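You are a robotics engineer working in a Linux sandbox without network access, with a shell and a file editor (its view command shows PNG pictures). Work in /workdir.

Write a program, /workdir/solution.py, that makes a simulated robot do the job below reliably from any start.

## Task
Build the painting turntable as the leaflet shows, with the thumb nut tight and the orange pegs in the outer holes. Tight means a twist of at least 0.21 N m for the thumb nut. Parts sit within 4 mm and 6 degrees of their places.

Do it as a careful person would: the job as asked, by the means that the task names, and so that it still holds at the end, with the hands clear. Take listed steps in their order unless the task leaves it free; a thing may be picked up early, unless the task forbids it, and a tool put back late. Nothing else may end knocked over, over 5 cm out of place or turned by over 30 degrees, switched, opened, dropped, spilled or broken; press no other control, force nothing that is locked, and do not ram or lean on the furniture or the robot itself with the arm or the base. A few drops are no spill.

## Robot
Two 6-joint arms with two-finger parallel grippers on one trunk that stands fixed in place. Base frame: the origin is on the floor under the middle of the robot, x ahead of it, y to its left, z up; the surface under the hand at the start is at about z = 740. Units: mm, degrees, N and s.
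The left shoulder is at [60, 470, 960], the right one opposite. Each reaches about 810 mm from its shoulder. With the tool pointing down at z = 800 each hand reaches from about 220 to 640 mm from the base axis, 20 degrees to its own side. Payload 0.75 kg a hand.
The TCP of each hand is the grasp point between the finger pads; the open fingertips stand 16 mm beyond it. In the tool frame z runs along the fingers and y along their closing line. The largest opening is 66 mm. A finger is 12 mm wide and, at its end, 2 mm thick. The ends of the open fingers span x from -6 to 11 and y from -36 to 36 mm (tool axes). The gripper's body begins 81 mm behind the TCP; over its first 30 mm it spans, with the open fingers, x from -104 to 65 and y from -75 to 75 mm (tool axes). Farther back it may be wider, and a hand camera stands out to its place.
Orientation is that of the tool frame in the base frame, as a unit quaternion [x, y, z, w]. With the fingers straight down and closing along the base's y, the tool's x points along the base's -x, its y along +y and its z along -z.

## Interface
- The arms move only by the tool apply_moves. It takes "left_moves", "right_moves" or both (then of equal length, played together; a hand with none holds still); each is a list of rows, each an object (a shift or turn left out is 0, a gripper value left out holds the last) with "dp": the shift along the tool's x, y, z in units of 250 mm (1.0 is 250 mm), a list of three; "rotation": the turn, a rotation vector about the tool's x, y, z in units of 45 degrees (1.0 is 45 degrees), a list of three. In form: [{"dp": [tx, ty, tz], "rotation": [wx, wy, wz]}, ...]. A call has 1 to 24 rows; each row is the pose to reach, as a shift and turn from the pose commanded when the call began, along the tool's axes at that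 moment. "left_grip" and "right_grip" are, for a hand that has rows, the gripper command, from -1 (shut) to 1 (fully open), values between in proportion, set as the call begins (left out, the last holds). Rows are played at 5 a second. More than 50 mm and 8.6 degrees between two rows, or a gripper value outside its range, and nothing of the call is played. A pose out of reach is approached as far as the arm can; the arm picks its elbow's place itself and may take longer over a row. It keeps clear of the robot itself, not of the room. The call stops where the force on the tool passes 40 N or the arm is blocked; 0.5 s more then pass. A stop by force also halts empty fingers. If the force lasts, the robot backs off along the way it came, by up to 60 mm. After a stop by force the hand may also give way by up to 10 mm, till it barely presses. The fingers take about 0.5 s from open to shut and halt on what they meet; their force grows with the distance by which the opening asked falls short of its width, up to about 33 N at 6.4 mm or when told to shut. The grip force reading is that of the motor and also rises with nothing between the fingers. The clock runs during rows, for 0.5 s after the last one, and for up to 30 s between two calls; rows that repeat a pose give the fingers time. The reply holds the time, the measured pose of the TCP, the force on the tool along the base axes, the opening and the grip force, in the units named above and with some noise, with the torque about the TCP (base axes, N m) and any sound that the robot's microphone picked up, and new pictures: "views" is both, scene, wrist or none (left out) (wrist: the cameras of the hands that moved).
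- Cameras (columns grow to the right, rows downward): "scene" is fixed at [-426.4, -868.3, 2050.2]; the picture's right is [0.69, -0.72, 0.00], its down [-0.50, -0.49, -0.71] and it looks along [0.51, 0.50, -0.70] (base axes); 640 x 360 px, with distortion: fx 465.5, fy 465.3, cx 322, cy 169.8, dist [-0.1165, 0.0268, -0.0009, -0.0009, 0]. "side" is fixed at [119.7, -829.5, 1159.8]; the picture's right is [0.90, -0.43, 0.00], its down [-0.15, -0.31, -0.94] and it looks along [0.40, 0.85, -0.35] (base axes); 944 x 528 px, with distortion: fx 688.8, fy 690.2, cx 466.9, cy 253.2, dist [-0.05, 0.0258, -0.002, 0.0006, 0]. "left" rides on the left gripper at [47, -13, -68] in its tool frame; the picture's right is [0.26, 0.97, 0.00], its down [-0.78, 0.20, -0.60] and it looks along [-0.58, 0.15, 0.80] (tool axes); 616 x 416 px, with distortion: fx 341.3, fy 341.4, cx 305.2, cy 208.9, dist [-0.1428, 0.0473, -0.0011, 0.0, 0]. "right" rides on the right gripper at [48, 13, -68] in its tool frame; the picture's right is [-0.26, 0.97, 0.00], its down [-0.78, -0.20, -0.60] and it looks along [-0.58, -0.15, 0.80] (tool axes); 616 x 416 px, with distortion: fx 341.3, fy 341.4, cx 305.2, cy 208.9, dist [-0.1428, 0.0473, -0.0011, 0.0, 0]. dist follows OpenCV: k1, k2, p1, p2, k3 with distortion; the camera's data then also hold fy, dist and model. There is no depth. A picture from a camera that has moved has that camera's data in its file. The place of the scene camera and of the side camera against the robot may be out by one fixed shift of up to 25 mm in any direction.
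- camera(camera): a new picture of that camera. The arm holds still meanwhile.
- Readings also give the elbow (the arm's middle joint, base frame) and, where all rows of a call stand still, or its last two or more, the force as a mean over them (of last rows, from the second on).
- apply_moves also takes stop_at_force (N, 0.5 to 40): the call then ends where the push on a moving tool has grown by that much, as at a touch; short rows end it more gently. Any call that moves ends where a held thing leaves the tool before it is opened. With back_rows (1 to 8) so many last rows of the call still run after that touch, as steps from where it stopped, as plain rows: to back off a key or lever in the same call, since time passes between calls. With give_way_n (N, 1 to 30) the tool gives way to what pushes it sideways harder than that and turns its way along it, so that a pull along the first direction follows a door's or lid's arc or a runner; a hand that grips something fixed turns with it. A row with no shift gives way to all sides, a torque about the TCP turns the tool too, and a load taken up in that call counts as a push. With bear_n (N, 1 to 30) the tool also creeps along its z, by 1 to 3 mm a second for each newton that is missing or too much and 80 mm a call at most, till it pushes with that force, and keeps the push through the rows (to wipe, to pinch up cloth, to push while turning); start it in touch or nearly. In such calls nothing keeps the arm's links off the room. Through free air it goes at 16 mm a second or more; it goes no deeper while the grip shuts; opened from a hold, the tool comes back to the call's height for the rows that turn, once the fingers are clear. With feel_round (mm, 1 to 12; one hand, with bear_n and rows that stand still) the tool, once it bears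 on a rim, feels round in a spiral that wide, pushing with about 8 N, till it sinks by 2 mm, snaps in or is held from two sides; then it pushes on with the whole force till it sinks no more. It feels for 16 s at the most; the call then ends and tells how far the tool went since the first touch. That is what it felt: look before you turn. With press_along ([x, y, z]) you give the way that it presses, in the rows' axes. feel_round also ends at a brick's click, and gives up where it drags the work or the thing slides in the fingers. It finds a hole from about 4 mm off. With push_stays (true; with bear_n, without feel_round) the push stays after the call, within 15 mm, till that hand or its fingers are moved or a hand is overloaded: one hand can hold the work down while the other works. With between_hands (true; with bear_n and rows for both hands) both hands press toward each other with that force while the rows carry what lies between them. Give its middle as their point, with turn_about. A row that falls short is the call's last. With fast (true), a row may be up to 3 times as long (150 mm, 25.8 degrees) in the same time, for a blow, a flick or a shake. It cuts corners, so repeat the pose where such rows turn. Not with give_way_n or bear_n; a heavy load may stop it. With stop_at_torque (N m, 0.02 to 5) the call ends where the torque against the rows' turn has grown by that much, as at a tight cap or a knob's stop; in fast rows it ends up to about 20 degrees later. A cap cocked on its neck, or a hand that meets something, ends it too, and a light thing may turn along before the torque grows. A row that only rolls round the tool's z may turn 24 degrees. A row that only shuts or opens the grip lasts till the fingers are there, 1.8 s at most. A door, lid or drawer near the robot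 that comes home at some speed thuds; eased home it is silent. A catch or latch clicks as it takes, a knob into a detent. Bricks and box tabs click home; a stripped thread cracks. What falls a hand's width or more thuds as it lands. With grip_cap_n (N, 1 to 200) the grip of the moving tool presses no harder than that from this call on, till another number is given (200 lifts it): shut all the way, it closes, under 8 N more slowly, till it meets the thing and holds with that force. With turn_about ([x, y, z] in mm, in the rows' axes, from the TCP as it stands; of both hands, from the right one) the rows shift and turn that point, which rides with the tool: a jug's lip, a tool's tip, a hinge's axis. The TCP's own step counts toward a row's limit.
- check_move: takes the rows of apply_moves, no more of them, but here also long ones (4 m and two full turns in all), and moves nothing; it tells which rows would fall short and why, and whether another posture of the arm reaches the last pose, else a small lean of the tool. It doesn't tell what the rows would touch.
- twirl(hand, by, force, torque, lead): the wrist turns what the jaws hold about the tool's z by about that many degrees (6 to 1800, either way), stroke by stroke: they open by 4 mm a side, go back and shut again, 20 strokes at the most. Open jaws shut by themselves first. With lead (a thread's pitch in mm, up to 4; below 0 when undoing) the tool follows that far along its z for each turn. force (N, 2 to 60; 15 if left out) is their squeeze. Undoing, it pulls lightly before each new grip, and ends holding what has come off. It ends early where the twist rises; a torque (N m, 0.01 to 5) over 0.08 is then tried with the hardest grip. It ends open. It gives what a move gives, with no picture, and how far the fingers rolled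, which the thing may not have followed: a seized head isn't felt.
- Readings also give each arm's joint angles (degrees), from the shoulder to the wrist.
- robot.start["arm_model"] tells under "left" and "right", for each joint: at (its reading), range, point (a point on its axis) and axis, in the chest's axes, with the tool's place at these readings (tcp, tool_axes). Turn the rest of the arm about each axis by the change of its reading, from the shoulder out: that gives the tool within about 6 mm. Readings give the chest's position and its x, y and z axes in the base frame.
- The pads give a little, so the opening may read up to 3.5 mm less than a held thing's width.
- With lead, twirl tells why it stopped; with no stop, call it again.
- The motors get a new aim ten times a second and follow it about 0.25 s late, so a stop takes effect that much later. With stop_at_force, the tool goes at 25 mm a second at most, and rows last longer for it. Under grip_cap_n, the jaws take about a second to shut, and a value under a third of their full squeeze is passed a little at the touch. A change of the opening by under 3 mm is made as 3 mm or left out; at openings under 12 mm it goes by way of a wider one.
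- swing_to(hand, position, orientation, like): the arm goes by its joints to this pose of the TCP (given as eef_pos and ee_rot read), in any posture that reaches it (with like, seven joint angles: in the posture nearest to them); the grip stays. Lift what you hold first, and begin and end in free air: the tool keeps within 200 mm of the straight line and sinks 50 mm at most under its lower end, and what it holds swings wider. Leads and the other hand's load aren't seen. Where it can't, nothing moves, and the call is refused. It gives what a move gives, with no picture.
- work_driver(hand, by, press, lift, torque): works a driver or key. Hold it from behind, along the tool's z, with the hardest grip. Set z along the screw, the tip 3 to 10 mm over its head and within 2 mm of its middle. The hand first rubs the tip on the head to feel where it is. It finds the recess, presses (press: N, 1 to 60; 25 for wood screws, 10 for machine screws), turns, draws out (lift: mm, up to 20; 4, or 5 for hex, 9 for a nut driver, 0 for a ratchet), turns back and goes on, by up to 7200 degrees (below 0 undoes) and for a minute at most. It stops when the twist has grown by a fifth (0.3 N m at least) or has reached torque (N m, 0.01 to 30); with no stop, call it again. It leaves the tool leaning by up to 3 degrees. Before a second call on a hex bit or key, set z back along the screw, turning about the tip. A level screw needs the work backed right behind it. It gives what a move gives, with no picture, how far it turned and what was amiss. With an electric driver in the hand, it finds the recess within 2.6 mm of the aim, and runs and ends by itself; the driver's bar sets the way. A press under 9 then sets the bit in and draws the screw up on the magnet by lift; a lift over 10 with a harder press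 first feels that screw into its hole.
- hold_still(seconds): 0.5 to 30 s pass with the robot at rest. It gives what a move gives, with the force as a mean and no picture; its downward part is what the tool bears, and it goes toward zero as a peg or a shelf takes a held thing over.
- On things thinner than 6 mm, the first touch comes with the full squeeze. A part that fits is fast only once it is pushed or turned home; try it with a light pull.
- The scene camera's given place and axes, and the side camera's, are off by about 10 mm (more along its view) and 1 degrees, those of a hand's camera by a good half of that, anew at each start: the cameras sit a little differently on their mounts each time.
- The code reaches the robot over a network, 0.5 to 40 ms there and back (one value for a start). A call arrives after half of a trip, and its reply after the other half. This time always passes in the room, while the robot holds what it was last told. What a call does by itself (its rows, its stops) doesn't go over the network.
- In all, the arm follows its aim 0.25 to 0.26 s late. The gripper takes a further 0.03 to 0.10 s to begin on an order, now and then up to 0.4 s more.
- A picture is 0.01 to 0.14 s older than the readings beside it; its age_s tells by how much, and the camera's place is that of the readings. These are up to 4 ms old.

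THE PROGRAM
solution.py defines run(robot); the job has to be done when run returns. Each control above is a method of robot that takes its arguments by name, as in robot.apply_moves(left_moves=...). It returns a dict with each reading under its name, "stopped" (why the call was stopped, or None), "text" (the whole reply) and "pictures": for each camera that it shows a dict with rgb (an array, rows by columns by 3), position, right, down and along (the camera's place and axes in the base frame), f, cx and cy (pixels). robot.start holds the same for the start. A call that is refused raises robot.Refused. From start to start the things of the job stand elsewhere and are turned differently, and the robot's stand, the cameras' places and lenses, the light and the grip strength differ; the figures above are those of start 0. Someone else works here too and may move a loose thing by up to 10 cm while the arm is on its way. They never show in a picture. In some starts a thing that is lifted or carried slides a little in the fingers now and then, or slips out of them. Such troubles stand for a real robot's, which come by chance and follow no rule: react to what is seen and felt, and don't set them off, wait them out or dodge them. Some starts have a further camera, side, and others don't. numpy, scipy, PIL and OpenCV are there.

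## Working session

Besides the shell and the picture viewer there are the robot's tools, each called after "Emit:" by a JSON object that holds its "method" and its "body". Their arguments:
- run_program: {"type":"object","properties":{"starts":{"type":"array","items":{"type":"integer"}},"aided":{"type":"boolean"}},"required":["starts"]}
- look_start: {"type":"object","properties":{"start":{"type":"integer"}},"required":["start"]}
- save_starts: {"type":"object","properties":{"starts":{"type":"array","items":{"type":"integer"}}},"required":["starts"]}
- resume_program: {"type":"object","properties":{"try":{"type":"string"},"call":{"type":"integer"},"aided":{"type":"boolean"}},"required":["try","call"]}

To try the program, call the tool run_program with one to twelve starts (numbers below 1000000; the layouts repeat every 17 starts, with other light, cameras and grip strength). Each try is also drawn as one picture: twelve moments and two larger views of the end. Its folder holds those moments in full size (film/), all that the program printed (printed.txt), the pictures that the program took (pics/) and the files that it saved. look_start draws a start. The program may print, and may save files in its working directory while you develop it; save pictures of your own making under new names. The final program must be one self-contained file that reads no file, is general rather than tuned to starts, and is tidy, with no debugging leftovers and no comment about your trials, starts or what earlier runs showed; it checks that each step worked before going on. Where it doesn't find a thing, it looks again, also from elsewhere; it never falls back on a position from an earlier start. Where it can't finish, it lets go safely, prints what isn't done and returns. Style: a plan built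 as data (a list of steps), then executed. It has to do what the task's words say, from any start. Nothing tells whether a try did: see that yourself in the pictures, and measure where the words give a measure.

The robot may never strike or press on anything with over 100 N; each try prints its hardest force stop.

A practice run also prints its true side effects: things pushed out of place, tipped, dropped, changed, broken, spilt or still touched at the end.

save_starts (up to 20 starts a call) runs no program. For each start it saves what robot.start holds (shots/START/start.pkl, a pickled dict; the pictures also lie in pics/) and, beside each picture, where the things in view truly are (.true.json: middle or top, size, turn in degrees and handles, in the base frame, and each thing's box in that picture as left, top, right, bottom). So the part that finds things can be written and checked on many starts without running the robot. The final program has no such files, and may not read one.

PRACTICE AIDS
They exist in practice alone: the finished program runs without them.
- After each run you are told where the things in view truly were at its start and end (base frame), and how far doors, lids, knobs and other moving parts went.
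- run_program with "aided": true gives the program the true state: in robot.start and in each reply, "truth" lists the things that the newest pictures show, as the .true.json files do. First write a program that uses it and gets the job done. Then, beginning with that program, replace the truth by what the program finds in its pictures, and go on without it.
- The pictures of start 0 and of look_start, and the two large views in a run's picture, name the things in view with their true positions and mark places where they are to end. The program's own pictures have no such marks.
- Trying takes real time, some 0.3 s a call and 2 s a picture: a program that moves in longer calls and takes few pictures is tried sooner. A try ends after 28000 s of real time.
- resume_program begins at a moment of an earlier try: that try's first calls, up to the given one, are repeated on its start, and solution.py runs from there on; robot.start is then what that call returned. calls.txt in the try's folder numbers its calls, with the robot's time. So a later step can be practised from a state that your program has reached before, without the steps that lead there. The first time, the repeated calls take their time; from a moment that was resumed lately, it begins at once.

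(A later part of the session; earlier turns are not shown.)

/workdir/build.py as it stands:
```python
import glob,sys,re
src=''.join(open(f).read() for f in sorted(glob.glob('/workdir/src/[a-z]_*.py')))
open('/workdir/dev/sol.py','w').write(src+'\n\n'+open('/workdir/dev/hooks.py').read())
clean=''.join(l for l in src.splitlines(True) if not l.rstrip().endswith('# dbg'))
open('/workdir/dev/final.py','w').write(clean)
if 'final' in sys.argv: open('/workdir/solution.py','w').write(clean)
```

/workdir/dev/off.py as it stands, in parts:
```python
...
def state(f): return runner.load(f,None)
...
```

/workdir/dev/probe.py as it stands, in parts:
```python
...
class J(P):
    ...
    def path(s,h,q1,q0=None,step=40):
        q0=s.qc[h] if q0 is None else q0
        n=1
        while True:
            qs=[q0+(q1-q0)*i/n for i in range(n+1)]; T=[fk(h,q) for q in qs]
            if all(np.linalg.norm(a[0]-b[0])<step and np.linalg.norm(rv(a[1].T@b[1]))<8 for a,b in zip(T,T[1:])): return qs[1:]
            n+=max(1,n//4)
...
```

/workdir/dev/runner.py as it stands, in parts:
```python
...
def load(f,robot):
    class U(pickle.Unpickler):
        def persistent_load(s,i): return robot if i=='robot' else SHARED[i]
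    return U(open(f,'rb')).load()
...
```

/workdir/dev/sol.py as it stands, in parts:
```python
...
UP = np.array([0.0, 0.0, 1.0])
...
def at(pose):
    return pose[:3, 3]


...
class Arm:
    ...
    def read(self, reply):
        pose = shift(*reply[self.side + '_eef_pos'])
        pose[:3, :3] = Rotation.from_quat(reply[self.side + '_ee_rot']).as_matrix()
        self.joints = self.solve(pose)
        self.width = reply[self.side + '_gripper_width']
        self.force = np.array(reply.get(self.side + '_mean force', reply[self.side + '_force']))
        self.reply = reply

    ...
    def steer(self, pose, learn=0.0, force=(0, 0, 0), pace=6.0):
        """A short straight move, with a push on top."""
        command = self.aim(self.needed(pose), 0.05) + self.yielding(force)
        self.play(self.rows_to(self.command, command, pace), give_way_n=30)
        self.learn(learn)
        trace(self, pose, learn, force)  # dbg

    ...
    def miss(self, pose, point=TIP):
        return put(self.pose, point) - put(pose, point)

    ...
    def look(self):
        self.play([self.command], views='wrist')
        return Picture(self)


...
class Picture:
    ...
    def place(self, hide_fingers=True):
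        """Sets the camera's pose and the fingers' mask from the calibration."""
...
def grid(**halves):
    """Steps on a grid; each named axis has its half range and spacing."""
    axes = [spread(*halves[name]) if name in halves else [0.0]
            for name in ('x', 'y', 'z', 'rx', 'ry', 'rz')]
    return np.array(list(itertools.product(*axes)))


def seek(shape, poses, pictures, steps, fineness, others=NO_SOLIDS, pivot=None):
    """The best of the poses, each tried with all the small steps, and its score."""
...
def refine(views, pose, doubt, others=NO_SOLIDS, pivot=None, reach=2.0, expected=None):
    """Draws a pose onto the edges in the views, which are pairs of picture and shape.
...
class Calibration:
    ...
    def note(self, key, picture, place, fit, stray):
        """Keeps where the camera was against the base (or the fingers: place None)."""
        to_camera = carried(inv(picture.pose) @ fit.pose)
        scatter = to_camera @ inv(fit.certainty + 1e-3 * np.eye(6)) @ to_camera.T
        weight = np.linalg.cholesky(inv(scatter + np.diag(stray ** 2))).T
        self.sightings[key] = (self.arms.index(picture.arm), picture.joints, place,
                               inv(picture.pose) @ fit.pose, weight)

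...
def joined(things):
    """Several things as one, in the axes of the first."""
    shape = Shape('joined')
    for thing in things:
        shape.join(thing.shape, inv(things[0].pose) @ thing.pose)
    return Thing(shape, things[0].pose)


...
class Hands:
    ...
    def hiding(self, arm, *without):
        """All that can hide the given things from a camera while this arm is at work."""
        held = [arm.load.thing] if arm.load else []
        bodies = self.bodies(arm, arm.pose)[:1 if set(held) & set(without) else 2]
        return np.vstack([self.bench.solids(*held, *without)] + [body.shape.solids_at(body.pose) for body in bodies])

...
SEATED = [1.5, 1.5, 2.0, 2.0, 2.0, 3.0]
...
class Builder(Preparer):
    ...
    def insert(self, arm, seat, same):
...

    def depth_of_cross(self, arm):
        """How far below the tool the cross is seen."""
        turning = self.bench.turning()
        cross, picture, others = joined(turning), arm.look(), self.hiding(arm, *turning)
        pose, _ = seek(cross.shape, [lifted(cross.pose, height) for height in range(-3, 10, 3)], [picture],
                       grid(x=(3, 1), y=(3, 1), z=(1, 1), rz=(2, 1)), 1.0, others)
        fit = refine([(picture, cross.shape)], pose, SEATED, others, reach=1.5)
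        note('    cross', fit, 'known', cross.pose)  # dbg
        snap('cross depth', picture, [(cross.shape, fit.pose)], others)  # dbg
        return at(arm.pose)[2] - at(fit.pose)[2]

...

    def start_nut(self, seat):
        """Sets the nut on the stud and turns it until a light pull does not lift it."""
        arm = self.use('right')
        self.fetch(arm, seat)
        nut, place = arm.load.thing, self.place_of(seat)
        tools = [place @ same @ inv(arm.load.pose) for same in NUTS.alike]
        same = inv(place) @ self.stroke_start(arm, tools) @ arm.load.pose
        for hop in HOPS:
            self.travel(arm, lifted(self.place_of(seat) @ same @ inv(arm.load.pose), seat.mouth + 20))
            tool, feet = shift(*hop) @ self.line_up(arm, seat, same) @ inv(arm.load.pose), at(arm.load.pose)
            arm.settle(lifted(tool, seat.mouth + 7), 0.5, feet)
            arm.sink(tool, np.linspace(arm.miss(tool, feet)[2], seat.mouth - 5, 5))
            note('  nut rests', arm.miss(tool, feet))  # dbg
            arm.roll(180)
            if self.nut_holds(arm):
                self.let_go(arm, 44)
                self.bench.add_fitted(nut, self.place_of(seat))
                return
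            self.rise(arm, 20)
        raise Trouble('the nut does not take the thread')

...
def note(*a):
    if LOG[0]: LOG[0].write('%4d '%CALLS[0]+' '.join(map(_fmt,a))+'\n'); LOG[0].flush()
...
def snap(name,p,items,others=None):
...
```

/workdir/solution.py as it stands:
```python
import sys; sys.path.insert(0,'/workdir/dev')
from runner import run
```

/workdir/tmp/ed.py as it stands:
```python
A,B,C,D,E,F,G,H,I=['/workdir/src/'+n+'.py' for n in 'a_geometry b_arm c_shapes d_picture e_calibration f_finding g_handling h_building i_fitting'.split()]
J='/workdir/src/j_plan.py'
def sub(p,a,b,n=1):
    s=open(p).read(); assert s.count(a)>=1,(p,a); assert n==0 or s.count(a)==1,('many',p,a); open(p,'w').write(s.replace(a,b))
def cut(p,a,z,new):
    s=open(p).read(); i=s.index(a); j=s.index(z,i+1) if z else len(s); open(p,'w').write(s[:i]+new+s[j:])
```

View /workdir/tmp/cd.png

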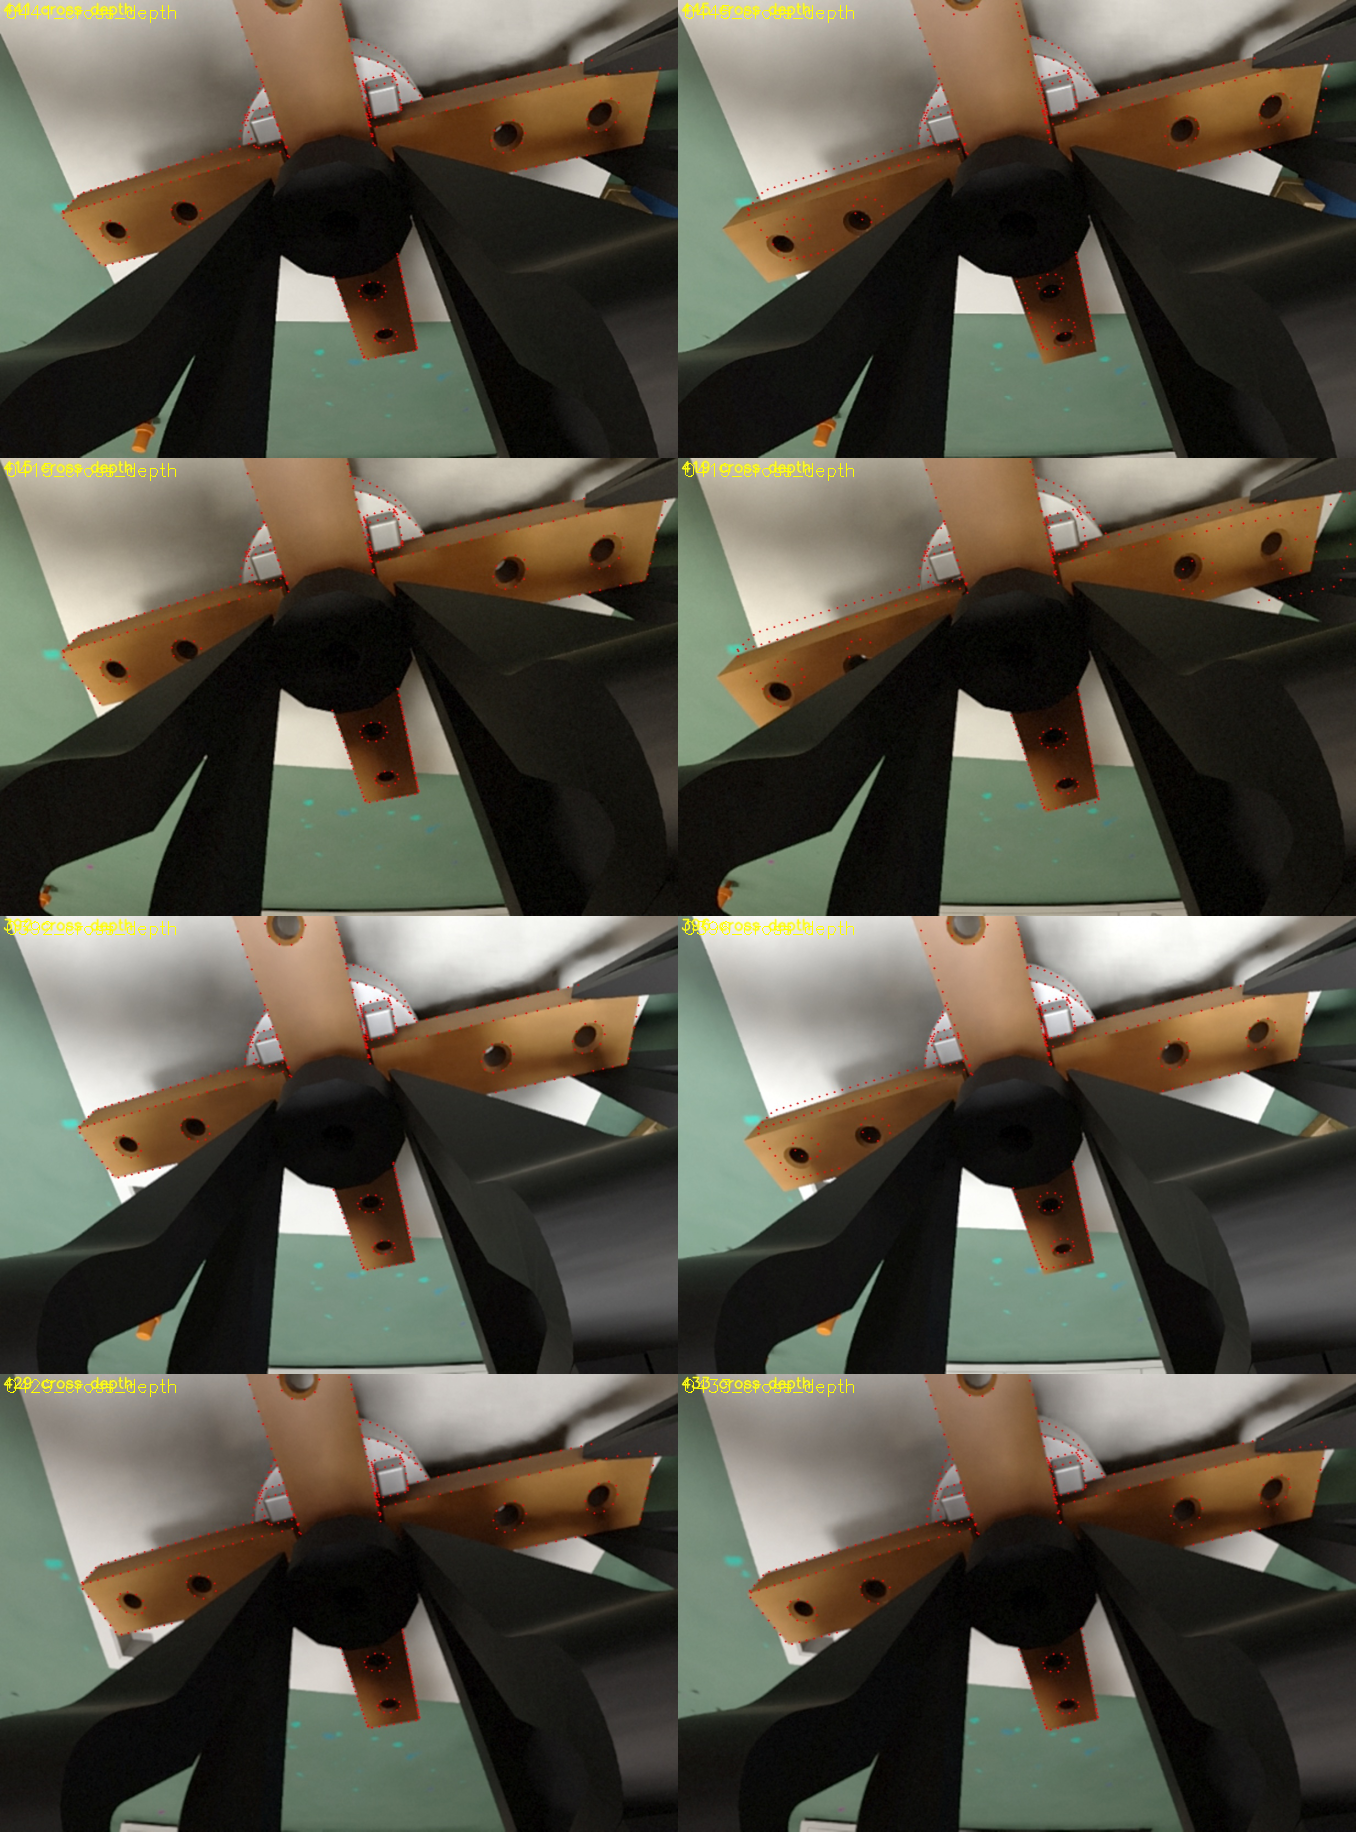

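```bash
cd /workdir && python3 - <<'E'
import sys; sys.path.insert(0,'/workdir/tmp')
from ed import *
cut(I,"    def depth_of_cross(self, arm):","    def start_nut(self, seat):",'''    def cross_at_rest(self, arm):
        """How well the cross is seen lying in its place."""
        turning = self.bench.turning()
        cross, picture, others = joined(turning), arm.look(), self.hiding(arm, *turning)
        pose, _ = seek(cross.shape, [cross.pose], [picture],
                       grid(x=(3, 1), y=(3, 1), z=(2, 1), rz=(2, 1)), 1.0, others)
        fit = refine([(picture, cross.shape)], pose, SEATED, others, reach=1.5)
        note('    cross', fit, 'known', cross.pose)  # dbg
        snap('cross depth', picture, [(cross.shape, fit.pose)], others)  # dbg
        return fit

    def nut_holds(self, arm):
        """Pulls at the nut, harder by steps: a loose one rises while the cross lies still."""
        first, before = self.cross_at_rest(arm), arm.pose
        for pull in (6, 9, 12):
            arm.steer(before, force=UP * pull)
            note('    pull', pull, arm.miss(before)[2], arm.force)  # dbg
            if arm.miss(before)[2] > 6:
                second = self.cross_at_rest(arm)
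                arm.steer(before)
                note('  nut pulled', first, second)  # dbg
                return second.match < 0.75 * first.match or at(second.pose)[2] > at(first.pose)[2] + 2.5
        arm.steer(before)
        return True

''')
E
python3 build.py; cat > tmp/pulls.py <<'E'
import sys; sys.path.insert(0,'/workdir/dev')
from off import *
import re
for d in sorted(glob.glob('/workdir/runs/075_*'))+['/workdir/runs/073_start117']:
    st=glob.glob(d+'/state_10_*') or glob.glob('/workdir/runs/066_start117/state_10_*')
    b=state(st[0]); cross=joined(b.bench.turning())
    fs=sorted(glob.glob(d+'/snaps/*cross_depth.pkl')); rises=re.findall(r'nut pulled (\S+)',open(d+'/log.txt').read())
    for k in range(0,len(fs)-1,2):
        out=[]
        for f in fs[k:k+2]:
            p,items,others=pickle.load(open(f,'rb'))
            pose,_=seek(cross.shape,[cross.pose],[p],grid(x=(3,1),y=(3,1),z=(2,1),rz=(2,1)),1.0,others)
            out.append(refine([(p,cross.shape)],pose,SEATED,others,reach=1.5))
        print(d[-12:],'rise',rises[k//2],'match %.2f %.2f ratio %.2f dz %.1f'%(out[0].match,out[1].match,out[1].match/out[0].match,at(out[1].pose)[2]-at(out[0].pose)[2]))
E
python3 tmp/pulls.py
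```

```text
075_start148 rise 1.91 match 0.83 0.83 ratio 0.99 dz 2.9
075_start149 rise 4.80 match 0.82 0.41 ratio 0.50 dz 2.1
075_start150 rise 8.58 match 0.85 0.86 ratio 1.02 dz 0.2
075_start150 rise 5.86 match 0.84 0.38 ratio 0.46 dz 2.3
075_start151 rise 1.50 match 0.73 0.78 ratio 1.07 dz 2.4
075_start152 rise 0.59 match 0.84 0.84 ratio 1.00 dz 1.1
075_start153 rise 3.02 match 0.83 0.46 ratio 0.55 dz 2.5
075_start154 rise 0.84 match 0.87 0.87 ratio 1.00 dz 1.1
075_start155 rise 2.81 match 0.82 0.77 ratio 0.94 dz 4.2
075_start156 rise 3.29 match 0.84 0.39 ratio 0.46 dz 1.6
075_start157 rise 1.00 match 0.81 0.80 ratio 0.98 dz 1.2
075_start158 rise 1.64 match 0.68 0.56 ratio 0.82 dz 3.6
075_start159 rise 1.27 match 0.83 0.64 ratio 0.77 dz 2.1
073_start117 rise 6.82 match 0.83 0.85 ratio 1.03 dz -0.0
073_start117 rise 9.51 match 0.84 0.85 ratio 1.02 dz 0.5
073_start117 rise 6.24 match 0.83 0.84 ratio 1.01 dz -0.0
073_start117 rise 7.62 match 0.81 0.83 ratio 1.04 dz 0.3
073_start117 rise 0.81 match 0.68 0.64 ratio 0.94 dz 1.3
```

```bash
cd /workdir && for s in 153 157 158 159; do echo == $s; grep -v "      \. \|travel\| lag \|^  File\|^    [a-z~^ ]\|^$\|^sol" runs/075_start$s/log.txt | grep -B4 -A60 "was not where it had been" | grep -v "find .*m0\.[0-5]" | head -12 | cut -c1-150; done; echo == 148;  grep -v "      \. \|travel\| lag \|^  File\|^    [a-z~^ ]\|^$\|^sol" runs/075_start148/log.txt | grep -B14 -A8 "base is not where" | cut -c1-170; ls runs/075_start148/snaps | grep "^115[0-5].*jpg"
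```

```text
== 153
 203 === step 6 fit the hub wall 436 cpu 66
 207   work [(330.6 49.7 768.0 y-5.3 l0.0) m0.87 s0.74 t1.00] was (330.2 49.6 768.2 y-5.3 l0.0)
 207   grasp hub (417.3 -196.8 740.0 y98.4 l0.0) tool (417.7 -196.9 767.2 y158.4 l168.0) cost 5.00 opening 66
 210   see hub [(424.3 -203.8 740.0 y97.0 l0.0) m0.00 s1.00 t0.00] moved [ 7. -7.  0.]
 210 TROUBLE fit the hub the hub was not where it had been Traceback (most recent call last):
 230   find hub [(493.0 -146.8 740.0 y91.4 l0.0) m0.86 s1.00 t1.00]
 233   work [(330.3 49.3 767.9 y-5.3 l0.0) m0.89 s0.76 t1.00] was (330.6 49.7 768.2 y-5.3 l0.0)
 233   grasp hub (493.0 -146.8 740.0 y91.4 l0.0) tool (493.3 -146.6 767.2 y-148.6 l168.0) cost 4.86 opening 66
 236   see hub [(493.9 -146.0 738.9 y90.3 l0.0) m0.78 s0.97 t0.75] moved [ 0.9  0.8 -1.1]
 239   see hub [(493.7 -146.1 739.0 y90.9 l0.0) m0.79 s0.99 t0.77] moved [-0.1 -0.1  0.1]
 242   shut 57.10 25.00 error [ 0.87 -0.28  0.92 -0.06  0.26 -0.13]
 246   load hub [(491.1 -146.7 773.8 y91.0 l0.4) m0.64 s0.87 t0.65] change [-0.46 -0.01 -0.63  0.18 -0.92 -0.22] or 0.68 [-0.6 -0.1 -0.8  0.2 -0.  -0.
== 157
 859   work [(330.6 30.5 767.6 y-3.1 l0.0) m0.84 s0.77 t1.00] was (330.5 30.4 767.4 y-3.1 l0.0)
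 859   cross [(330.8 30.0 775.8 y105.7 l0.4) m0.77 s0.97 t1.00] spin -0.02
 859   grasp peg (752.9 -333.6 740.0 y11.1 l0.0) tool (746.2 -333.1 777.6 y176.1 l136.0) cost 12.26 opening 35
 862   see peg [(751.9 -345.6 740.0 y11.1 l0.0) m0.00 s1.00 t0.00] moved [ -1. -12.   0.]
 862 TROUBLE fit peg 4 the peg was not where it had been Traceback (most recent call last):
 882   find peg [(690.3 -427.4 751.3 y-124.3 l98.5) m0.77 s1.00 t0.75]
 885   work [(330.6 30.4 767.6 y-3.1 l0.0) m0.84 s0.74 t1.00] was (330.6 30.5 767.4 y-3.1 l0.0)
 885   cross [(330.9 29.9 775.8 y105.7 l0.3) m0.77 s0.95 t1.00] spin -0.01
 885   grasp peg (690.3 -427.4 751.3 y-124.3 l98.5) tool (700.9 -405.7 760.7 y-118.6 l160.2) cost 19.11 opening 35
 888   see peg [(691.1 -427.3 751.0 y-123.5 l98.5) m0.77 s1.00 t0.87] moved [ 0.8  0.1 -0.3]
 891   see peg [(691.1 -427.3 751.3 y-123.4 l98.5) m0.74 s1.00 t0.83] moved [ 0.  -0.   0.3]
 894   shut 11.40 32.70 error [ 2.61  1.29  2.2  -0.26  0.43  0.22]
== 158
  82   load bearing [(395.5 77.6 772.9 y58.8 l0.3) m0.98 s0.87 t0.60] change [-0.28 -0.06  0.06  0.    0.27  0.  ] or 0.98 [-0.2 -0.1 -0.1  0.   2.1  
  92   see bearing [(319.6 -299.9 739.2 y-75.0 l0.0) m0.92 s1.00 t1.00] moved [-0.4  0.1 -0.8]
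  92   grasp hub (288.6 -99.5 740.0 y54.0 l0.0) tool (289.8 -96.5 765.8 y-111.0 l180.0) cost 3.63 opening 66
  95   see hub [(286.5 -105.3 740.0 y45.2 l0.0) m0.02 s1.00 t0.00] moved [-2.2 -5.8 -0. ]
  95 TROUBLE clear the way of the base the hub was not where it had been Traceback (most recent call last):
 116   find hub [(372.7 -65.3 740.0 y57.1 l0.0) m0.77 s1.00 t1.00]
 116 way (332.0 45.0 768.4 y-7.0 l0.0)
 116   grasp hub (372.7 -65.3 740.0 y57.1 l0.0) tool (375.8 -64.6 765.8 y-167.9 l180.0) cost 3.73 opening 66
 119   see hub [(374.0 -65.0 738.1 y54.9 l0.0) m0.82 s1.00 t0.83] moved [ 1.4  0.3 -1.9]
 122   see hub [(374.3 -65.2 738.4 y54.9 l0.0) m0.78 s1.00 t0.75] moved [ 0.3 -0.2  0.3]
 125   shut 57.60 33.60 error [ 0.87 -0.57  0.5   0.11 -0.22 -0.11]
 129   load hub [(372.0 -65.8 773.6 y54.3 l0.5) m0.77 s0.82 t0.53] change [ 0.16 -0.08 -0.69 -0.23  0.05  0.21] or 0.80 [ 0.3 -0.1 -0.8 -0.3  0.3  0.2
== 159
 750   work [(330.1 38.1 767.6 y0.4 l0.0) m0.85 s0.77 t1.00] was (330.0 37.8 767.4 y0.3 l0.0)
 750   cross [(330.1 37.7 776.1 y102.1 l0.3) m0.81 s0.92 t1.00] spin -0.11
 750   grasp peg (649.4 -340.7 740.0 y12.4 l0.0) tool (649.8 -340.6 777.7 y-167.6 l168.0) cost 5.29 opening 35
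 753   see peg [(659.4 -341.7 740.0 y12.4 l0.0) m0.00 s1.00 t0.00] moved [10. -1.  0.]
 753 TROUBLE fit peg 3 the peg was not where it had been Traceback (most recent call last):
 773   find peg [(658.8 -259.2 751.3 y83.4 l98.5) m0.63 s1.00 t0.63]
 776   work [(330.0 37.7 767.3 y0.5 l0.0) m0.88 s0.76 t1.00] was (330.1 38.1 767.4 y0.4 l0.0)
 776   cross [(330.0 37.5 775.9 y102.2 l0.3) m0.79 s0.92 t1.00] spin -0.00
 776   grasp peg (658.8 -259.2 751.3 y83.4 l98.5) tool (651.9 -292.2 758.0 y-82.0 l128.6) cost 12.06 opening 35
 779   see peg [(658.4 -257.0 751.0 y84.3 l98.5) m0.87 s1.00 t0.86] moved [-0.4  2.1 -0.4]
 783   see peg [(658.3 -256.9 750.9 y84.3 l98.5) m0.84 s1.00 t0.78] moved [-0.   0.1 -0.1]
 786   shut 11.40 32.70 error [ 3.37  2.79  2.23 -0.32  0.18 -0.02]
== 148
1124   lowered to -0.69 aim -9.35 (0.5 1.7 -0.7 y0.7 l0.7) [-5.22  3.53 13.1 ]
1130 fitted post [(435.2 141.7 750.9 y-2.7 l0.2) m0.90 s0.60 t1.00] off [ 0.3 -1.4 -0.4 -0.1  0.2  0.1]
1130 === step 22 fit post 4 wall 2214 cpu 251
1135   work [(330.4 47.9 766.7 y-2.9 l0.0) m0.97 s0.90 t1.00] was (330.2 48.1 767.3 y-2.8 l0.0)
1135   cross [(330.0 47.2 776.0 y88.3 l0.4) m0.81 s0.88 t1.00] spin 0.04
1135   grasp post (730.6 329.5 740.0 y57.8 l0.0) tool (726.3 332.1 828.6 y147.8 l144.0) cost 9.06 opening 42
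1138   see post [(731.1 329.4 739.4 y58.8 l0.0) m0.98 s0.63 t1.00] moved [ 0.5 -0.1 -0.6]
1141   see post [(731.1 329.2 739.3 y58.8 l0.0) m0.97 s0.67 t1.00] moved [ 0.1 -0.2 -0.1]
1144   shut 19.40 24.80 error [ 1.62  0.56  0.06 -0.28  0.06  0.15]
1148   load post [(731.0 329.4 776.4 y59.6 l0.5) m0.55 s0.66 t0.38] change [-0.11  0.17  0.27  0.01  0.58  0.03] or 0.63 [-4.8  0.3  4.7  0.1 12.5 -0.1] width 19.40
1148   wide [(721.3 335.1 778.5 y59.6 l10.6) m0.57 s0.70 t0.98] [-2.6  0.1  1.4 -0.  11.   0. ] 
1153   watch (313.2 22.3 912.7 y-41.8 l144.8) 62.35 6
1155   host right base [(329.7 48.0 767.7 y-3.0 l0.0) m1.00 s0.14 t1.00] change [-0.47  0.26  0.3  -0.03 -0.02 -0.11]
1155   host left base [(330.5 48.6 767.4 y-2.8 l0.0) m0.39 s0.15 t1.00] change [ 0.04  0.54  0.1   0.01 -0.02  0.07]
1155 TROUBLE fit post 4 the base is not where it was Traceback (most recent call last):
1163   load post [(257.4 146.1 794.0 y88.6 l9.2) m0.45 s0.64 t0.76] change [ 0.67  0.08 -0.25 -0.18 -1.41  0.05] or 0.74 [-1.7 -0.1 -0.5  0.  -1.   0.4] width 19.40
1173   see post [(370.3 251.9 739.0 y0.5 l0.0) m0.97 s0.60 t1.00] moved [ 0.3  1.9 -1. ]
1176   work [(330.3 47.8 766.8 y-2.8 l0.0) m0.96 s0.87 t1.00] was (330.4 47.9 767.3 y-2.9 l0.0)
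1176   cross [(329.7 47.0 776.1 y88.4 l0.3) m0.83 s0.92 t1.00] spin 0.00
1176   grasp post (370.3 251.9 739.0 y0.5 l0.0) tool (373.5 252.0 825.8 y-179.5 l180.0) cost 2.81 opening 42
1179   see post [(370.6 252.4 738.2 y0.2 l0.0) m0.96 s1.00 t1.00] moved [ 0.2  0.4 -0.8]
1182   see post [(370.7 252.5 738.4 y-0.0 l0.0) m0.93 s1.00 t0.90] moved [0.2 0.1 0.2]
1185   shut 19.40 25.40 error [-0.05  0.42  0.09  0.18 -0.19 -0.04]
1155_host_base.jpg
```

```bash
cd /workdir && rm -rf tmp/src_v13; cp -r src tmp/src_v13; python3 build.py; cat dev/cfg.json; df -h /workdir | tail -1
```

```text
{"tries":5}
/dev/vda        252G   28G   54G  35% /
```

Emit:
{"method": "run_program", "body": {"starts": [160,161,162,163,164,165,166,167,168,169,170,171]}}

```text
start 160: the program ran to its end; ended at 2499 s after 1372 calls; force stops 0; side effects: none; picture: runs/076_start160/film.png
truly, at the start (base frame, mm): 
truly, at the end (base frame, mm): ball bearing middle [332.0, 36.0, 772.0], turned 27.0 degrees; turntable hub middle [331.0, 36.0, 801.0], turned -89.0 degrees; cross arm middle [332.0, 35.0, 809.0], turned -88.0 degrees; cross arm middle [331.0, 36.0, 809.0], turned 1.0 degrees; canvas peg middle [329.0, 107.0, 820.0], turned 123.0 degrees; grooved post middle [430.0, 139.0, 800.0], turned 2.0 degrees; splash panel middle [336.0, -65.0, 808.0], turned -179.0 degrees; canvas peg middle [334.0, -36.0, 820.0], turned -50.0 degrees; grooved post middle [435.0, -62.0, 800.0], turned 1.0 degrees; splash panel middle [433.0, 38.0, 808.0], turned -89.0 degrees; canvas peg middle [404.0, 37.0, 820.0], turned -42.0 degrees; grooved post middle [235.0, -66.0, 800.0], turned 91.0 degrees; splash panel middle [233.0, 33.0, 808.0], turned -89.0 degrees; canvas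 peg middle [260.0, 34.0, 820.0], turned -28.0 degrees; grooved post middle [230.0, 134.0, 800.0], turned -89.0 degrees; splash panel middle [331.0, 136.0, 808.0], turned 2.0 degrees
Trouble in the step "fit the lower cross arm": the cross arm was not where it had been
done wall 3147 cpu 396 calls 1372

start 161: the program ran to its end; ended at 2327 s after 1278 calls; force stops 0; side effects: none; picture: runs/076_start161/film.png
truly, at the start (base frame, mm): 
truly, at the end (base frame, mm): ball bearing middle [334.0, 42.0, 772.0], turned 37.0 degrees; turntable hub middle [334.0, 42.0, 801.0], turned 176.0 degrees; cross arm middle [334.0, 41.0, 809.0], turned -93.0 degrees; cross arm middle [334.0, 41.0, 809.0], turned -4.0 degrees; canvas peg middle [338.0, 113.0, 820.0], turned -118.0 degrees; grooved post middle [427.0, -65.0, 800.0], turned 86.0 degrees; splash panel middle [328.0, -59.0, 808.0], turned 176.0 degrees; canvas peg middle [262.0, 47.0, 820.0], turned 112.0 degrees; grooved post middle [228.0, -51.0, 800.0], turned 176.0 degrees; splash panel middle [435.0, 35.0, 808.0], turned 86.0 degrees; canvas peg middle [330.0, -31.0, 820.0], turned -33.0 degrees; grooved post middle [441.0, 135.0, 800.0], turned 86.0 degrees; splash panel middle [235.0, 49.0, 808.0], turned -94.0 degrees; canvas peg middle [406.0, 36.0, 820.0], turned -6.0 degrees; grooved post middle [241.0, 149.0, 800.0], turned -94.0 degrees; splash panel middle [342.0, 142.0, 808.0], turned -4.0 degrees
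done wall 2931 cpu 346 calls 1278

start 162: the program ran to its end; ended at 2289 s after 1254 calls; force stops 0; side effects: none; picture: runs/076_start162/film.png
truly, at the start (base frame, mm): ball bearing middle [311.0, -164.0, 744.0], turned 114.0 degrees; turntable hub middle [333.0, -82.0, 764.0], turned -73.0 degrees; cross arm middle [614.0, -210.0, 746.0], turned 34.0 degrees; cross arm middle [543.0, -306.0, 746.0], turned 4.0 degrees; canvas peg middle [381.0, -346.0, 756.0], turned -3.0 degrees; grooved post middle [422.0, 382.0, 788.0], turned -67.0 degrees; splash panel middle [468.0, 285.0, 788.0], turned 2.0 degrees; canvas peg middle [529.0, -364.0, 749.0], turned 6.0 degrees; grooved post middle [617.0, 316.0, 788.0], turned -111.0 degrees; splash panel middle [469.0, 249.0, 788.0], turned 2.0 degrees; canvas peg middle [637.0, -382.0, 749.0], turned 165.0 degrees; grooved post middle [700.0, 269.0, 788.0], turned -57.0 degrees; splash panel middle [471.0, 213.0, 788.0], turned 2.0 degrees; canvas peg middle [736.0, -231.0, 756.0], turned -67.0 degrees; grooved post middle [672.0, 425.0, 788.0], turned -93.0 degrees; splash panel middle [472.0, 177.0, 788.0], turned 2.0 degrees
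truly, at the end (base frame, mm): ball bearing middle [334.0, 32.0, 772.0], turned -20.0 degrees; turntable hub middle [334.0, 32.0, 801.0], turned 176.0 degrees; cross arm middle [334.0, 31.0, 809.0], turned 87.0 degrees; cross arm middle [334.0, 31.0, 809.0], turned -4.0 degrees; canvas peg middle [338.0, 103.0, 820.0], turned -119.0 degrees; grooved post middle [427.0, -75.0, 800.0], turned -94.0 degrees; splash panel middle [328.0, -68.0, 808.0], turned 176.0 degrees; canvas peg middle [330.0, -41.0, 820.0], turned -25.0 degrees; grooved post middle [228.0, -62.0, 800.0], turned -94.0 degrees; splash panel middle [434.0, 24.0, 808.0], turned 86.0 degrees; canvas peg middle [262.0, 37.0, 820.0], turned -112.0 degrees; grooved post middle [241.0, 138.0, 800.0], turned -4.0 degrees; splash panel middle [235.0, 37.0, 808.0], turned -94.0 degrees; canvas peg middle [406.0, 26.0, 820.0], turned 1.0 degrees; grooved post middle [441.0, 125.0, 800.0], turned 176.0 degrees; splash panel middle [342.0, 131.0, 808.0], turned -4.0 degrees
done wall 2888 cpu 344 calls 1254

start 163: the program ran to its end; ended at 2458 s after 1325 calls; force stops 0; side effects: none; picture: runs/076_start163/film.png
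truly, at the start (base frame, mm): 
truly, at the end (base frame, mm): ball bearing middle [331.0, 44.0, 772.0], turned -95.0 degrees; turntable hub middle [331.0, 44.0, 801.0], turned 84.0 degrees; cross arm middle [331.0, 43.0, 809.0], turned 85.0 degrees; cross arm middle [331.0, 43.0, 809.0], turned -6.0 degrees; canvas peg middle [336.0, 115.0, 820.0], turned -175.0 degrees; grooved post middle [421.0, -65.0, 800.0], turned 84.0 degrees; splash panel middle [322.0, -57.0, 808.0], turned -6.0 degrees; canvas peg middle [325.0, -29.0, 820.0], turned -67.0 degrees; grooved post middle [221.0, -46.0, 800.0], turned -96.0 degrees; splash panel middle [431.0, 34.0, 808.0], turned -96.0 degrees; canvas peg middle [259.0, 50.0, 820.0], turned -42.0 degrees; grooved post middle [441.0, 134.0, 800.0], turned -96.0 degrees; splash panel middle [232.0, 53.0, 808.0], turned -96.0 degrees; canvas peg middle [402.0, 36.0, 820.0], turned -157.0 degrees; grooved post middle [241.0, 154.0, 800.0], turned -5.0 degrees; splash panel middle [342.0, 143.0, 808.0], turned 174.0 degrees
done wall 3040 cpu 378 calls 1325

start 164: the program ran to its end; ended at 2259 s after 1252 calls; force stops 0; side effects: none; picture: runs/076_start164/film.png
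truly, at the start (base frame, mm): 
truly, at the end (base frame, mm): ball bearing middle [327.0, 48.0, 772.0], turned 7.0 degrees; turntable hub middle [326.0, 48.0, 801.0], turned 87.0 degrees; cross arm middle [326.0, 48.0, 809.0], turned 89.0 degrees; cross arm middle [326.0, 48.0, 809.0], turned 178.0 degrees; canvas peg middle [327.0, 119.0, 820.0], turned -145.0 degrees; grooved post middle [422.0, -57.0, 800.0], turned 87.0 degrees; splash panel middle [227.0, 51.0, 808.0], turned -93.0 degrees; canvas peg middle [326.0, -24.0, 820.0], turned -86.0 degrees; grooved post middle [222.0, -48.0, 800.0], turned -93.0 degrees; splash panel middle [323.0, -52.0, 808.0], turned -2.0 degrees; canvas peg middle [254.0, 51.0, 820.0], turned -61.0 degrees; grooved post middle [431.0, 143.0, 800.0], turned -93.0 degrees; splash panel middle [427.0, 42.0, 808.0], turned -93.0 degrees; canvas peg middle [398.0, 45.0, 820.0], turned 106.0 degrees; grooved post middle [231.0, 152.0, 800.0], turned 87.0 degrees; splash panel middle [332.0, 147.0, 808.0], turned -3.0 degrees
Trouble in the step "fit peg 4": the peg was not where it had been
done wall 2860 cpu 320 calls 1252

start 165: the program ran to its end; ended at 2358 s after 1294 calls; force stops 0; side effects: none; picture: runs/076_start165/film.png
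truly, at the start (base frame, mm): ball bearing middle [573.0, -480.0, 744.0], turned 76.0 degrees; turntable hub middle [381.0, -58.0, 764.0], turned -10.0 degrees; cross arm middle [410.0, -261.0, 746.0], turned 2.0 degrees; cross arm middle [607.0, -292.0, 746.0], turned 26.0 degrees; canvas peg middle [298.0, -71.0, 756.0], turned -95.0 degrees; grooved post middle [398.0, 323.0, 788.0], turned -71.0 degrees; splash panel middle [584.0, 297.0, 788.0], turned -15.0 degrees; canvas peg middle [461.0, -412.0, 763.0], turned -88.0 degrees; grooved post middle [498.0, 406.0, 788.0], turned -122.0 degrees; splash panel middle [574.0, 262.0, 788.0], turned -15.0 degrees; canvas peg middle [506.0, -410.0, 763.0], turned -88.0 degrees; grooved post middle [727.0, 326.0, 788.0], turned -121.0 degrees; splash panel middle [565.0, 227.0, 788.0], turned -15.0 degrees; canvas peg middle [660.0, -444.0, 756.0], turned 113.0 degrees; grooved post middle [728.0, 381.0, 788.0], turned -58.0 degrees; splash panel middle [555.0, 193.0, 788.0], turned -15.0 degrees
truly, at the end (base frame, mm): ball bearing middle [328.0, 45.0, 772.0], turned 67.0 degrees; turntable hub middle [328.0, 45.0, 801.0], turned -9.0 degrees; cross arm middle [328.0, 45.0, 809.0], turned 83.0 degrees; cross arm middle [328.0, 45.0, 809.0], turned -9.0 degrees; canvas peg middle [337.0, 116.0, 820.0], turned 100.0 degrees; grooved post middle [413.0, -69.0, 800.0], turned -98.0 degrees; splash panel middle [315.0, -54.0, 808.0], turned -8.0 degrees; canvas peg middle [319.0, -27.0, 820.0], turned -68.0 degrees; grooved post middle [215.0, -41.0, 800.0], turned -98.0 degrees; splash panel middle [428.0, 29.0, 808.0], turned -98.0 degrees; canvas peg middle [257.0, 56.0, 820.0], turned -40.0 degrees; grooved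 post middle [243.0, 158.0, 800.0], turned -98.0 degrees; splash panel middle [230.0, 57.0, 808.0], turned -98.0 degrees; canvas peg middle [399.0, 34.0, 820.0], turned 100.0 degrees; grooved post middle [441.0, 130.0, 800.0], turned -98.0 degrees; splash panel middle [343.0, 143.0, 808.0], turned -8.0 degrees
done wall 2985 cpu 342 calls 1294

start 166: the program ran to its end; ended at 2557 s after 1375 calls; force stops 0; side effects: none; picture: runs/076_start166/film.png
truly, at the start (base frame, mm): ball bearing middle [632.0, -272.0, 744.0], turned -168.0 degrees; turntable hub middle [331.0, -176.0, 764.0], turned -155.0 degrees; cross arm middle [501.0, -176.0, 746.0], turned 166.0 degrees; cross arm middle [571.0, -327.0, 746.0], turned 6.0 degrees; canvas peg middle [422.0, -450.0, 756.0], turned 109.0 degrees; grooved post middle [516.0, 436.0, 788.0], turned -107.0 degrees; splash panel middle [468.0, 295.0, 788.0], turned -9.0 degrees; canvas peg middle [539.0, -415.0, 763.0], turned -81.0 degrees; grooved post middle [598.0, 271.0, 788.0], turned -82.0 degrees; splash panel middle [463.0, 260.0, 788.0], turned -9.0 degrees; canvas peg middle [627.0, -155.0, 756.0], turned -114.0 degrees; grooved post middle [553.0, 362.0, 788.0], turned -80.0 degrees; splash panel middle [457.0, 224.0, 788.0], turned -9.0 degrees; canvas peg middle [643.0, -349.0, 749.0], turned 11.0 degrees; grooved post middle [793.0, 334.0, 788.0], turned -52.0 degrees; splash panel middle [452.0, 189.0, 788.0], turned -9.0 degrees
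truly, at the end (base frame, mm): ball bearing middle [332.0, 47.0, 772.0], turned -165.0 degrees; turntable hub middle [332.0, 46.0, 801.0], turned -93.0 degrees; cross arm middle [332.0, 46.0, 809.0], turned -92.0 degrees; cross arm middle [332.0, 46.0, 809.0], turned -3.0 degrees; canvas peg middle [334.0, 117.0, 820.0], turned -34.0 degrees; grooved post middle [427.0, -59.0, 800.0], turned 87.0 degrees; splash panel middle [328.0, -54.0, 808.0], turned 177.0 degrees; canvas peg middle [329.0, -26.0, 820.0], turned -42.0 degrees; grooved post middle [438.0, 141.0, 800.0], turned 177.0 degrees; splash panel middle [433.0, 40.0, 808.0], turned -93.0 degrees; canvas peg middle [260.0, 50.0, 820.0], turned -57.0 degrees; grooved post middle [227.0, -48.0, 800.0], turned -93.0 degrees; splash panel middle [233.0, 51.0, 808.0], turned -93.0 degrees; canvas peg middle [404.0, 42.0, 820.0], turned -25.0 degrees; grooved post middle [238.0, 152.0, 800.0], turned -93.0 degrees; splash panel middle [339.0, 146.0, 808.0], turned -3.0 degrees
Trouble in the step "fit the bearing": the bearing was not where it had been
Trouble in the step "fit the bearing": the right arm was stopped
done wall 3196 cpu 429 calls 1375

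start 167: the program ran to its end; ended at 2465 s after 1375 calls; force stops 0; side effects: none; picture: runs/076_start167/film.png
truly, at the start (base frame, mm): 
truly, at the end (base frame, mm): ball bearing middle [333.0, 52.0, 772.0], turned 37.0 degrees; turntable hub middle [333.0, 51.0, 801.0], turned 177.0 degrees; cross arm middle [333.0, 50.0, 809.0], turned 89.0 degrees; cross arm middle [333.0, 50.0, 809.0], turned -3.0 degrees; canvas peg middle [334.0, 122.0, 820.0], turned -27.0 degrees; grooved post middle [429.0, -53.0, 800.0], turned -93.0 degrees; splash panel middle [330.0, -49.0, 808.0], turned -2.0 degrees; canvas peg middle [332.0, -22.0, 820.0], turned -57.0 degrees; grooved post middle [229.0, -45.0, 800.0], turned -3.0 degrees; splash panel middle [434.0, 46.0, 808.0], turned -92.0 degrees; canvas peg middle [261.0, 54.0, 820.0], turned -1.0 degrees; grooved post middle [438.0, 147.0, 800.0], turned 178.0 degrees; splash panel middle [234.0, 54.0, 808.0], turned -93.0 degrees; canvas peg middle [405.0, 47.0, 820.0], turned -93.0 degrees; grooved post middle [238.0, 155.0, 800.0], turned -92.0 degrees; splash panel middle [339.0, 151.0, 808.0], turned -2.0 degrees
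Trouble in the step "fit the hub": the hub was not where it had been
Trouble in the step "fit post 4": the post was not where it had been
done wall 3023 cpu 348 calls 1375

start 168: the program ran to its end; ended at 2416 s after 1316 calls; force stops 0; side effects: none; picture: runs/076_start168/film.png
truly, at the start (base frame, mm): 
truly, at the end (base frame, mm): ball bearing middle [333.0, 50.0, 772.0], turned -22.0 degrees; turntable hub middle [332.0, 49.0, 801.0], turned -93.0 degrees; cross arm middle [332.0, 48.0, 809.0], turned 88.0 degrees; cross arm middle [333.0, 49.0, 809.0], turned -3.0 degrees; canvas peg middle [261.0, 52.0, 820.0], turned 28.0 degrees; grooved post middle [427.0, -56.0, 800.0], turned 87.0 degrees; splash panel middle [328.0, -51.0, 808.0], turned 177.0 degrees; canvas peg middle [334.0, 120.0, 820.0], turned -107.0 degrees; grooved post middle [228.0, -45.0, 800.0], turned -93.0 degrees; splash panel middle [433.0, 43.0, 808.0], turned -93.0 degrees; canvas peg middle [330.0, -24.0, 820.0], turned -60.0 degrees; grooved post middle [438.0, 144.0, 800.0], turned 177.0 degrees; splash panel middle [234.0, 53.0, 808.0], turned -93.0 degrees; canvas peg middle [405.0, 46.0, 820.0], turned 18.0 degrees; grooved post middle [238.0, 155.0, 800.0], turned -2.0 degrees; splash panel middle [339.0, 149.0, 808.0], turned -3.0 degrees
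Trouble in the step "fit peg 1": the peg was not where it had been
done wall 3055 cpu 375 calls 1316

start 169: the program ran to its end; ended at 2530 s after 1380 calls; force stops 0; side effects: none; picture: runs/076_start169/film.png
truly, at the start (base frame, mm): 
truly, at the end (base frame, mm): ball bearing middle [328.0, 50.0, 772.0], turned 130.0 degrees; turntable hub middle [328.0, 49.0, 801.0], turned -1.0 degrees; cross arm middle [328.0, 49.0, 809.0], turned 90.0 degrees; cross arm middle [328.0, 49.0, 809.0], turned -1.0 degrees; canvas peg middle [329.0, -23.0, 820.0], turned -169.0 degrees; grooved post middle [425.0, -53.0, 800.0], turned -2.0 degrees; splash panel middle [326.0, -51.0, 808.0], turned -2.0 degrees; canvas peg middle [328.0, 121.0, 820.0], turned 38.0 degrees; grooved post middle [431.0, 147.0, 800.0], turned -2.0 degrees; splash panel middle [428.0, 46.0, 808.0], turned -92.0 degrees; canvas peg middle [256.0, 51.0, 820.0], turned -15.0 degrees; grooved post middle [225.0, -47.0, 800.0], turned -2.0 degrees; splash panel middle [229.0, 52.0, 808.0], turned -92.0 degrees; canvas peg middle [400.0, 47.0, 820.0], turned -87.0 degrees; grooved post middle [231.0, 153.0, 800.0], turned 179.0 degrees; splash panel middle [332.0, 150.0, 808.0], turned -2.0 degrees
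Trouble in the step "fit peg 4": the peg was not where it had been
done wall 3121 cpu 414 calls 1380

start 170: the program ran to its end; ended at 2360 s after 1271 calls; force stops 0; side effects: none; picture: runs/076_start170/film.png
truly, at the start (base frame, mm): 
truly, at the end (base frame, mm): turntable hub middle [333.0, 47.0, 801.0], turned 88.0 degrees; cross arm middle [333.0, 46.0, 809.0], turned 89.0 degrees; cross arm middle [333.0, 46.0, 809.0], turned -2.0 degrees; canvas peg middle [334.0, 118.0, 820.0], turned -15.0 degrees; grooved post middle [429.0, -57.0, 800.0], turned -93.0 degrees; splash panel middle [234.0, 52.0, 808.0], turned -93.0 degrees; grooved post middle [229.0, -48.0, 800.0], turned -93.0 degrees; splash panel middle [329.0, -53.0, 808.0], turned 178.0 degrees; canvas peg middle [261.0, 49.0, 820.0], turned 68.0 degrees; grooved post middle [438.0, 143.0, 800.0], turned -93.0 degrees; splash panel middle [434.0, 43.0, 808.0], turned -93.0 degrees; canvas peg middle [405.0, 43.0, 820.0], turned -101.0 degrees; grooved post middle [238.0, 152.0, 800.0], turned 177.0 degrees; splash panel middle [339.0, 146.0, 808.0], turned -3.0 degrees; thumb nut middle [333.0, 47.0, 823.0], turned -31.0 degrees; panel stand middle [473.0, 260.0, 754.0], turned -116.0 degrees
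Trouble in the step "fit post 4": the post was not where it had been
done wall 2901 cpu 349 calls 1271

start 171: the program ran to its end; ended at 2183 s after 1226 calls; force stops 0; side effects: none; picture: runs/076_start171/film.png
truly, at the start (base frame, mm): 
truly, at the end (base frame, mm): ball bearing middle [334.0, 49.0, 772.0], turned 80.0 degrees; turntable hub middle [334.0, 49.0, 801.0], turned -94.0 degrees; cross arm middle [334.0, 48.0, 809.0], turned 88.0 degrees; cross arm middle [334.0, 48.0, 809.0], turned -4.0 degrees; canvas peg middle [331.0, -24.0, 820.0], turned 176.0 degrees; grooved post middle [429.0, -57.0, 800.0], turned -93.0 degrees; splash panel middle [435.0, 42.0, 808.0], turned -93.0 degrees; canvas peg middle [337.0, 120.0, 820.0], turned -103.0 degrees; grooved post middle [229.0, -46.0, 800.0], turned -93.0 degrees; splash panel middle [330.0, -52.0, 808.0], turned -3.0 degrees; canvas peg middle [262.0, 53.0, 820.0], turned -157.0 degrees; grooved post middle [240.0, 154.0, 800.0], turned -93.0 degrees; splash panel middle [235.0, 52.0, 808.0], turned -93.0 degrees; canvas peg middle [406.0, 43.0, 820.0], turned -54.0 degrees; grooved post middle [440.0, 143.0, 800.0], turned 177.0 degrees; splash panel middle [341.0, 148.0, 808.0], turned -3.0 degrees
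done wall 2611 cpu 284 calls 1226
```

```bash
cd /workdir && python3 build.py final && wc solution.py && python3 -c "import solution; print(solution.run)" && grep -n -i -E "dbg|note\(|pickle|open\(|imwrite|sys\.path|start [0-9]|trial|debug" solution.py | head -20
```

```text
  2375  12917 110678 solution.py
<function run at 0x7fc4b4881620>
924:    def note(self, key, picture, place, fit, stray):
947:            self.note(arm.side, pictures[0], None, fit, np.array([0.15, 0.15, 0.15, 0.2, 0.2, 0.1]))
970:            self.note(tuple(picture.joints), picture, len(self.places) - 1, fit, self.STRAY)
```

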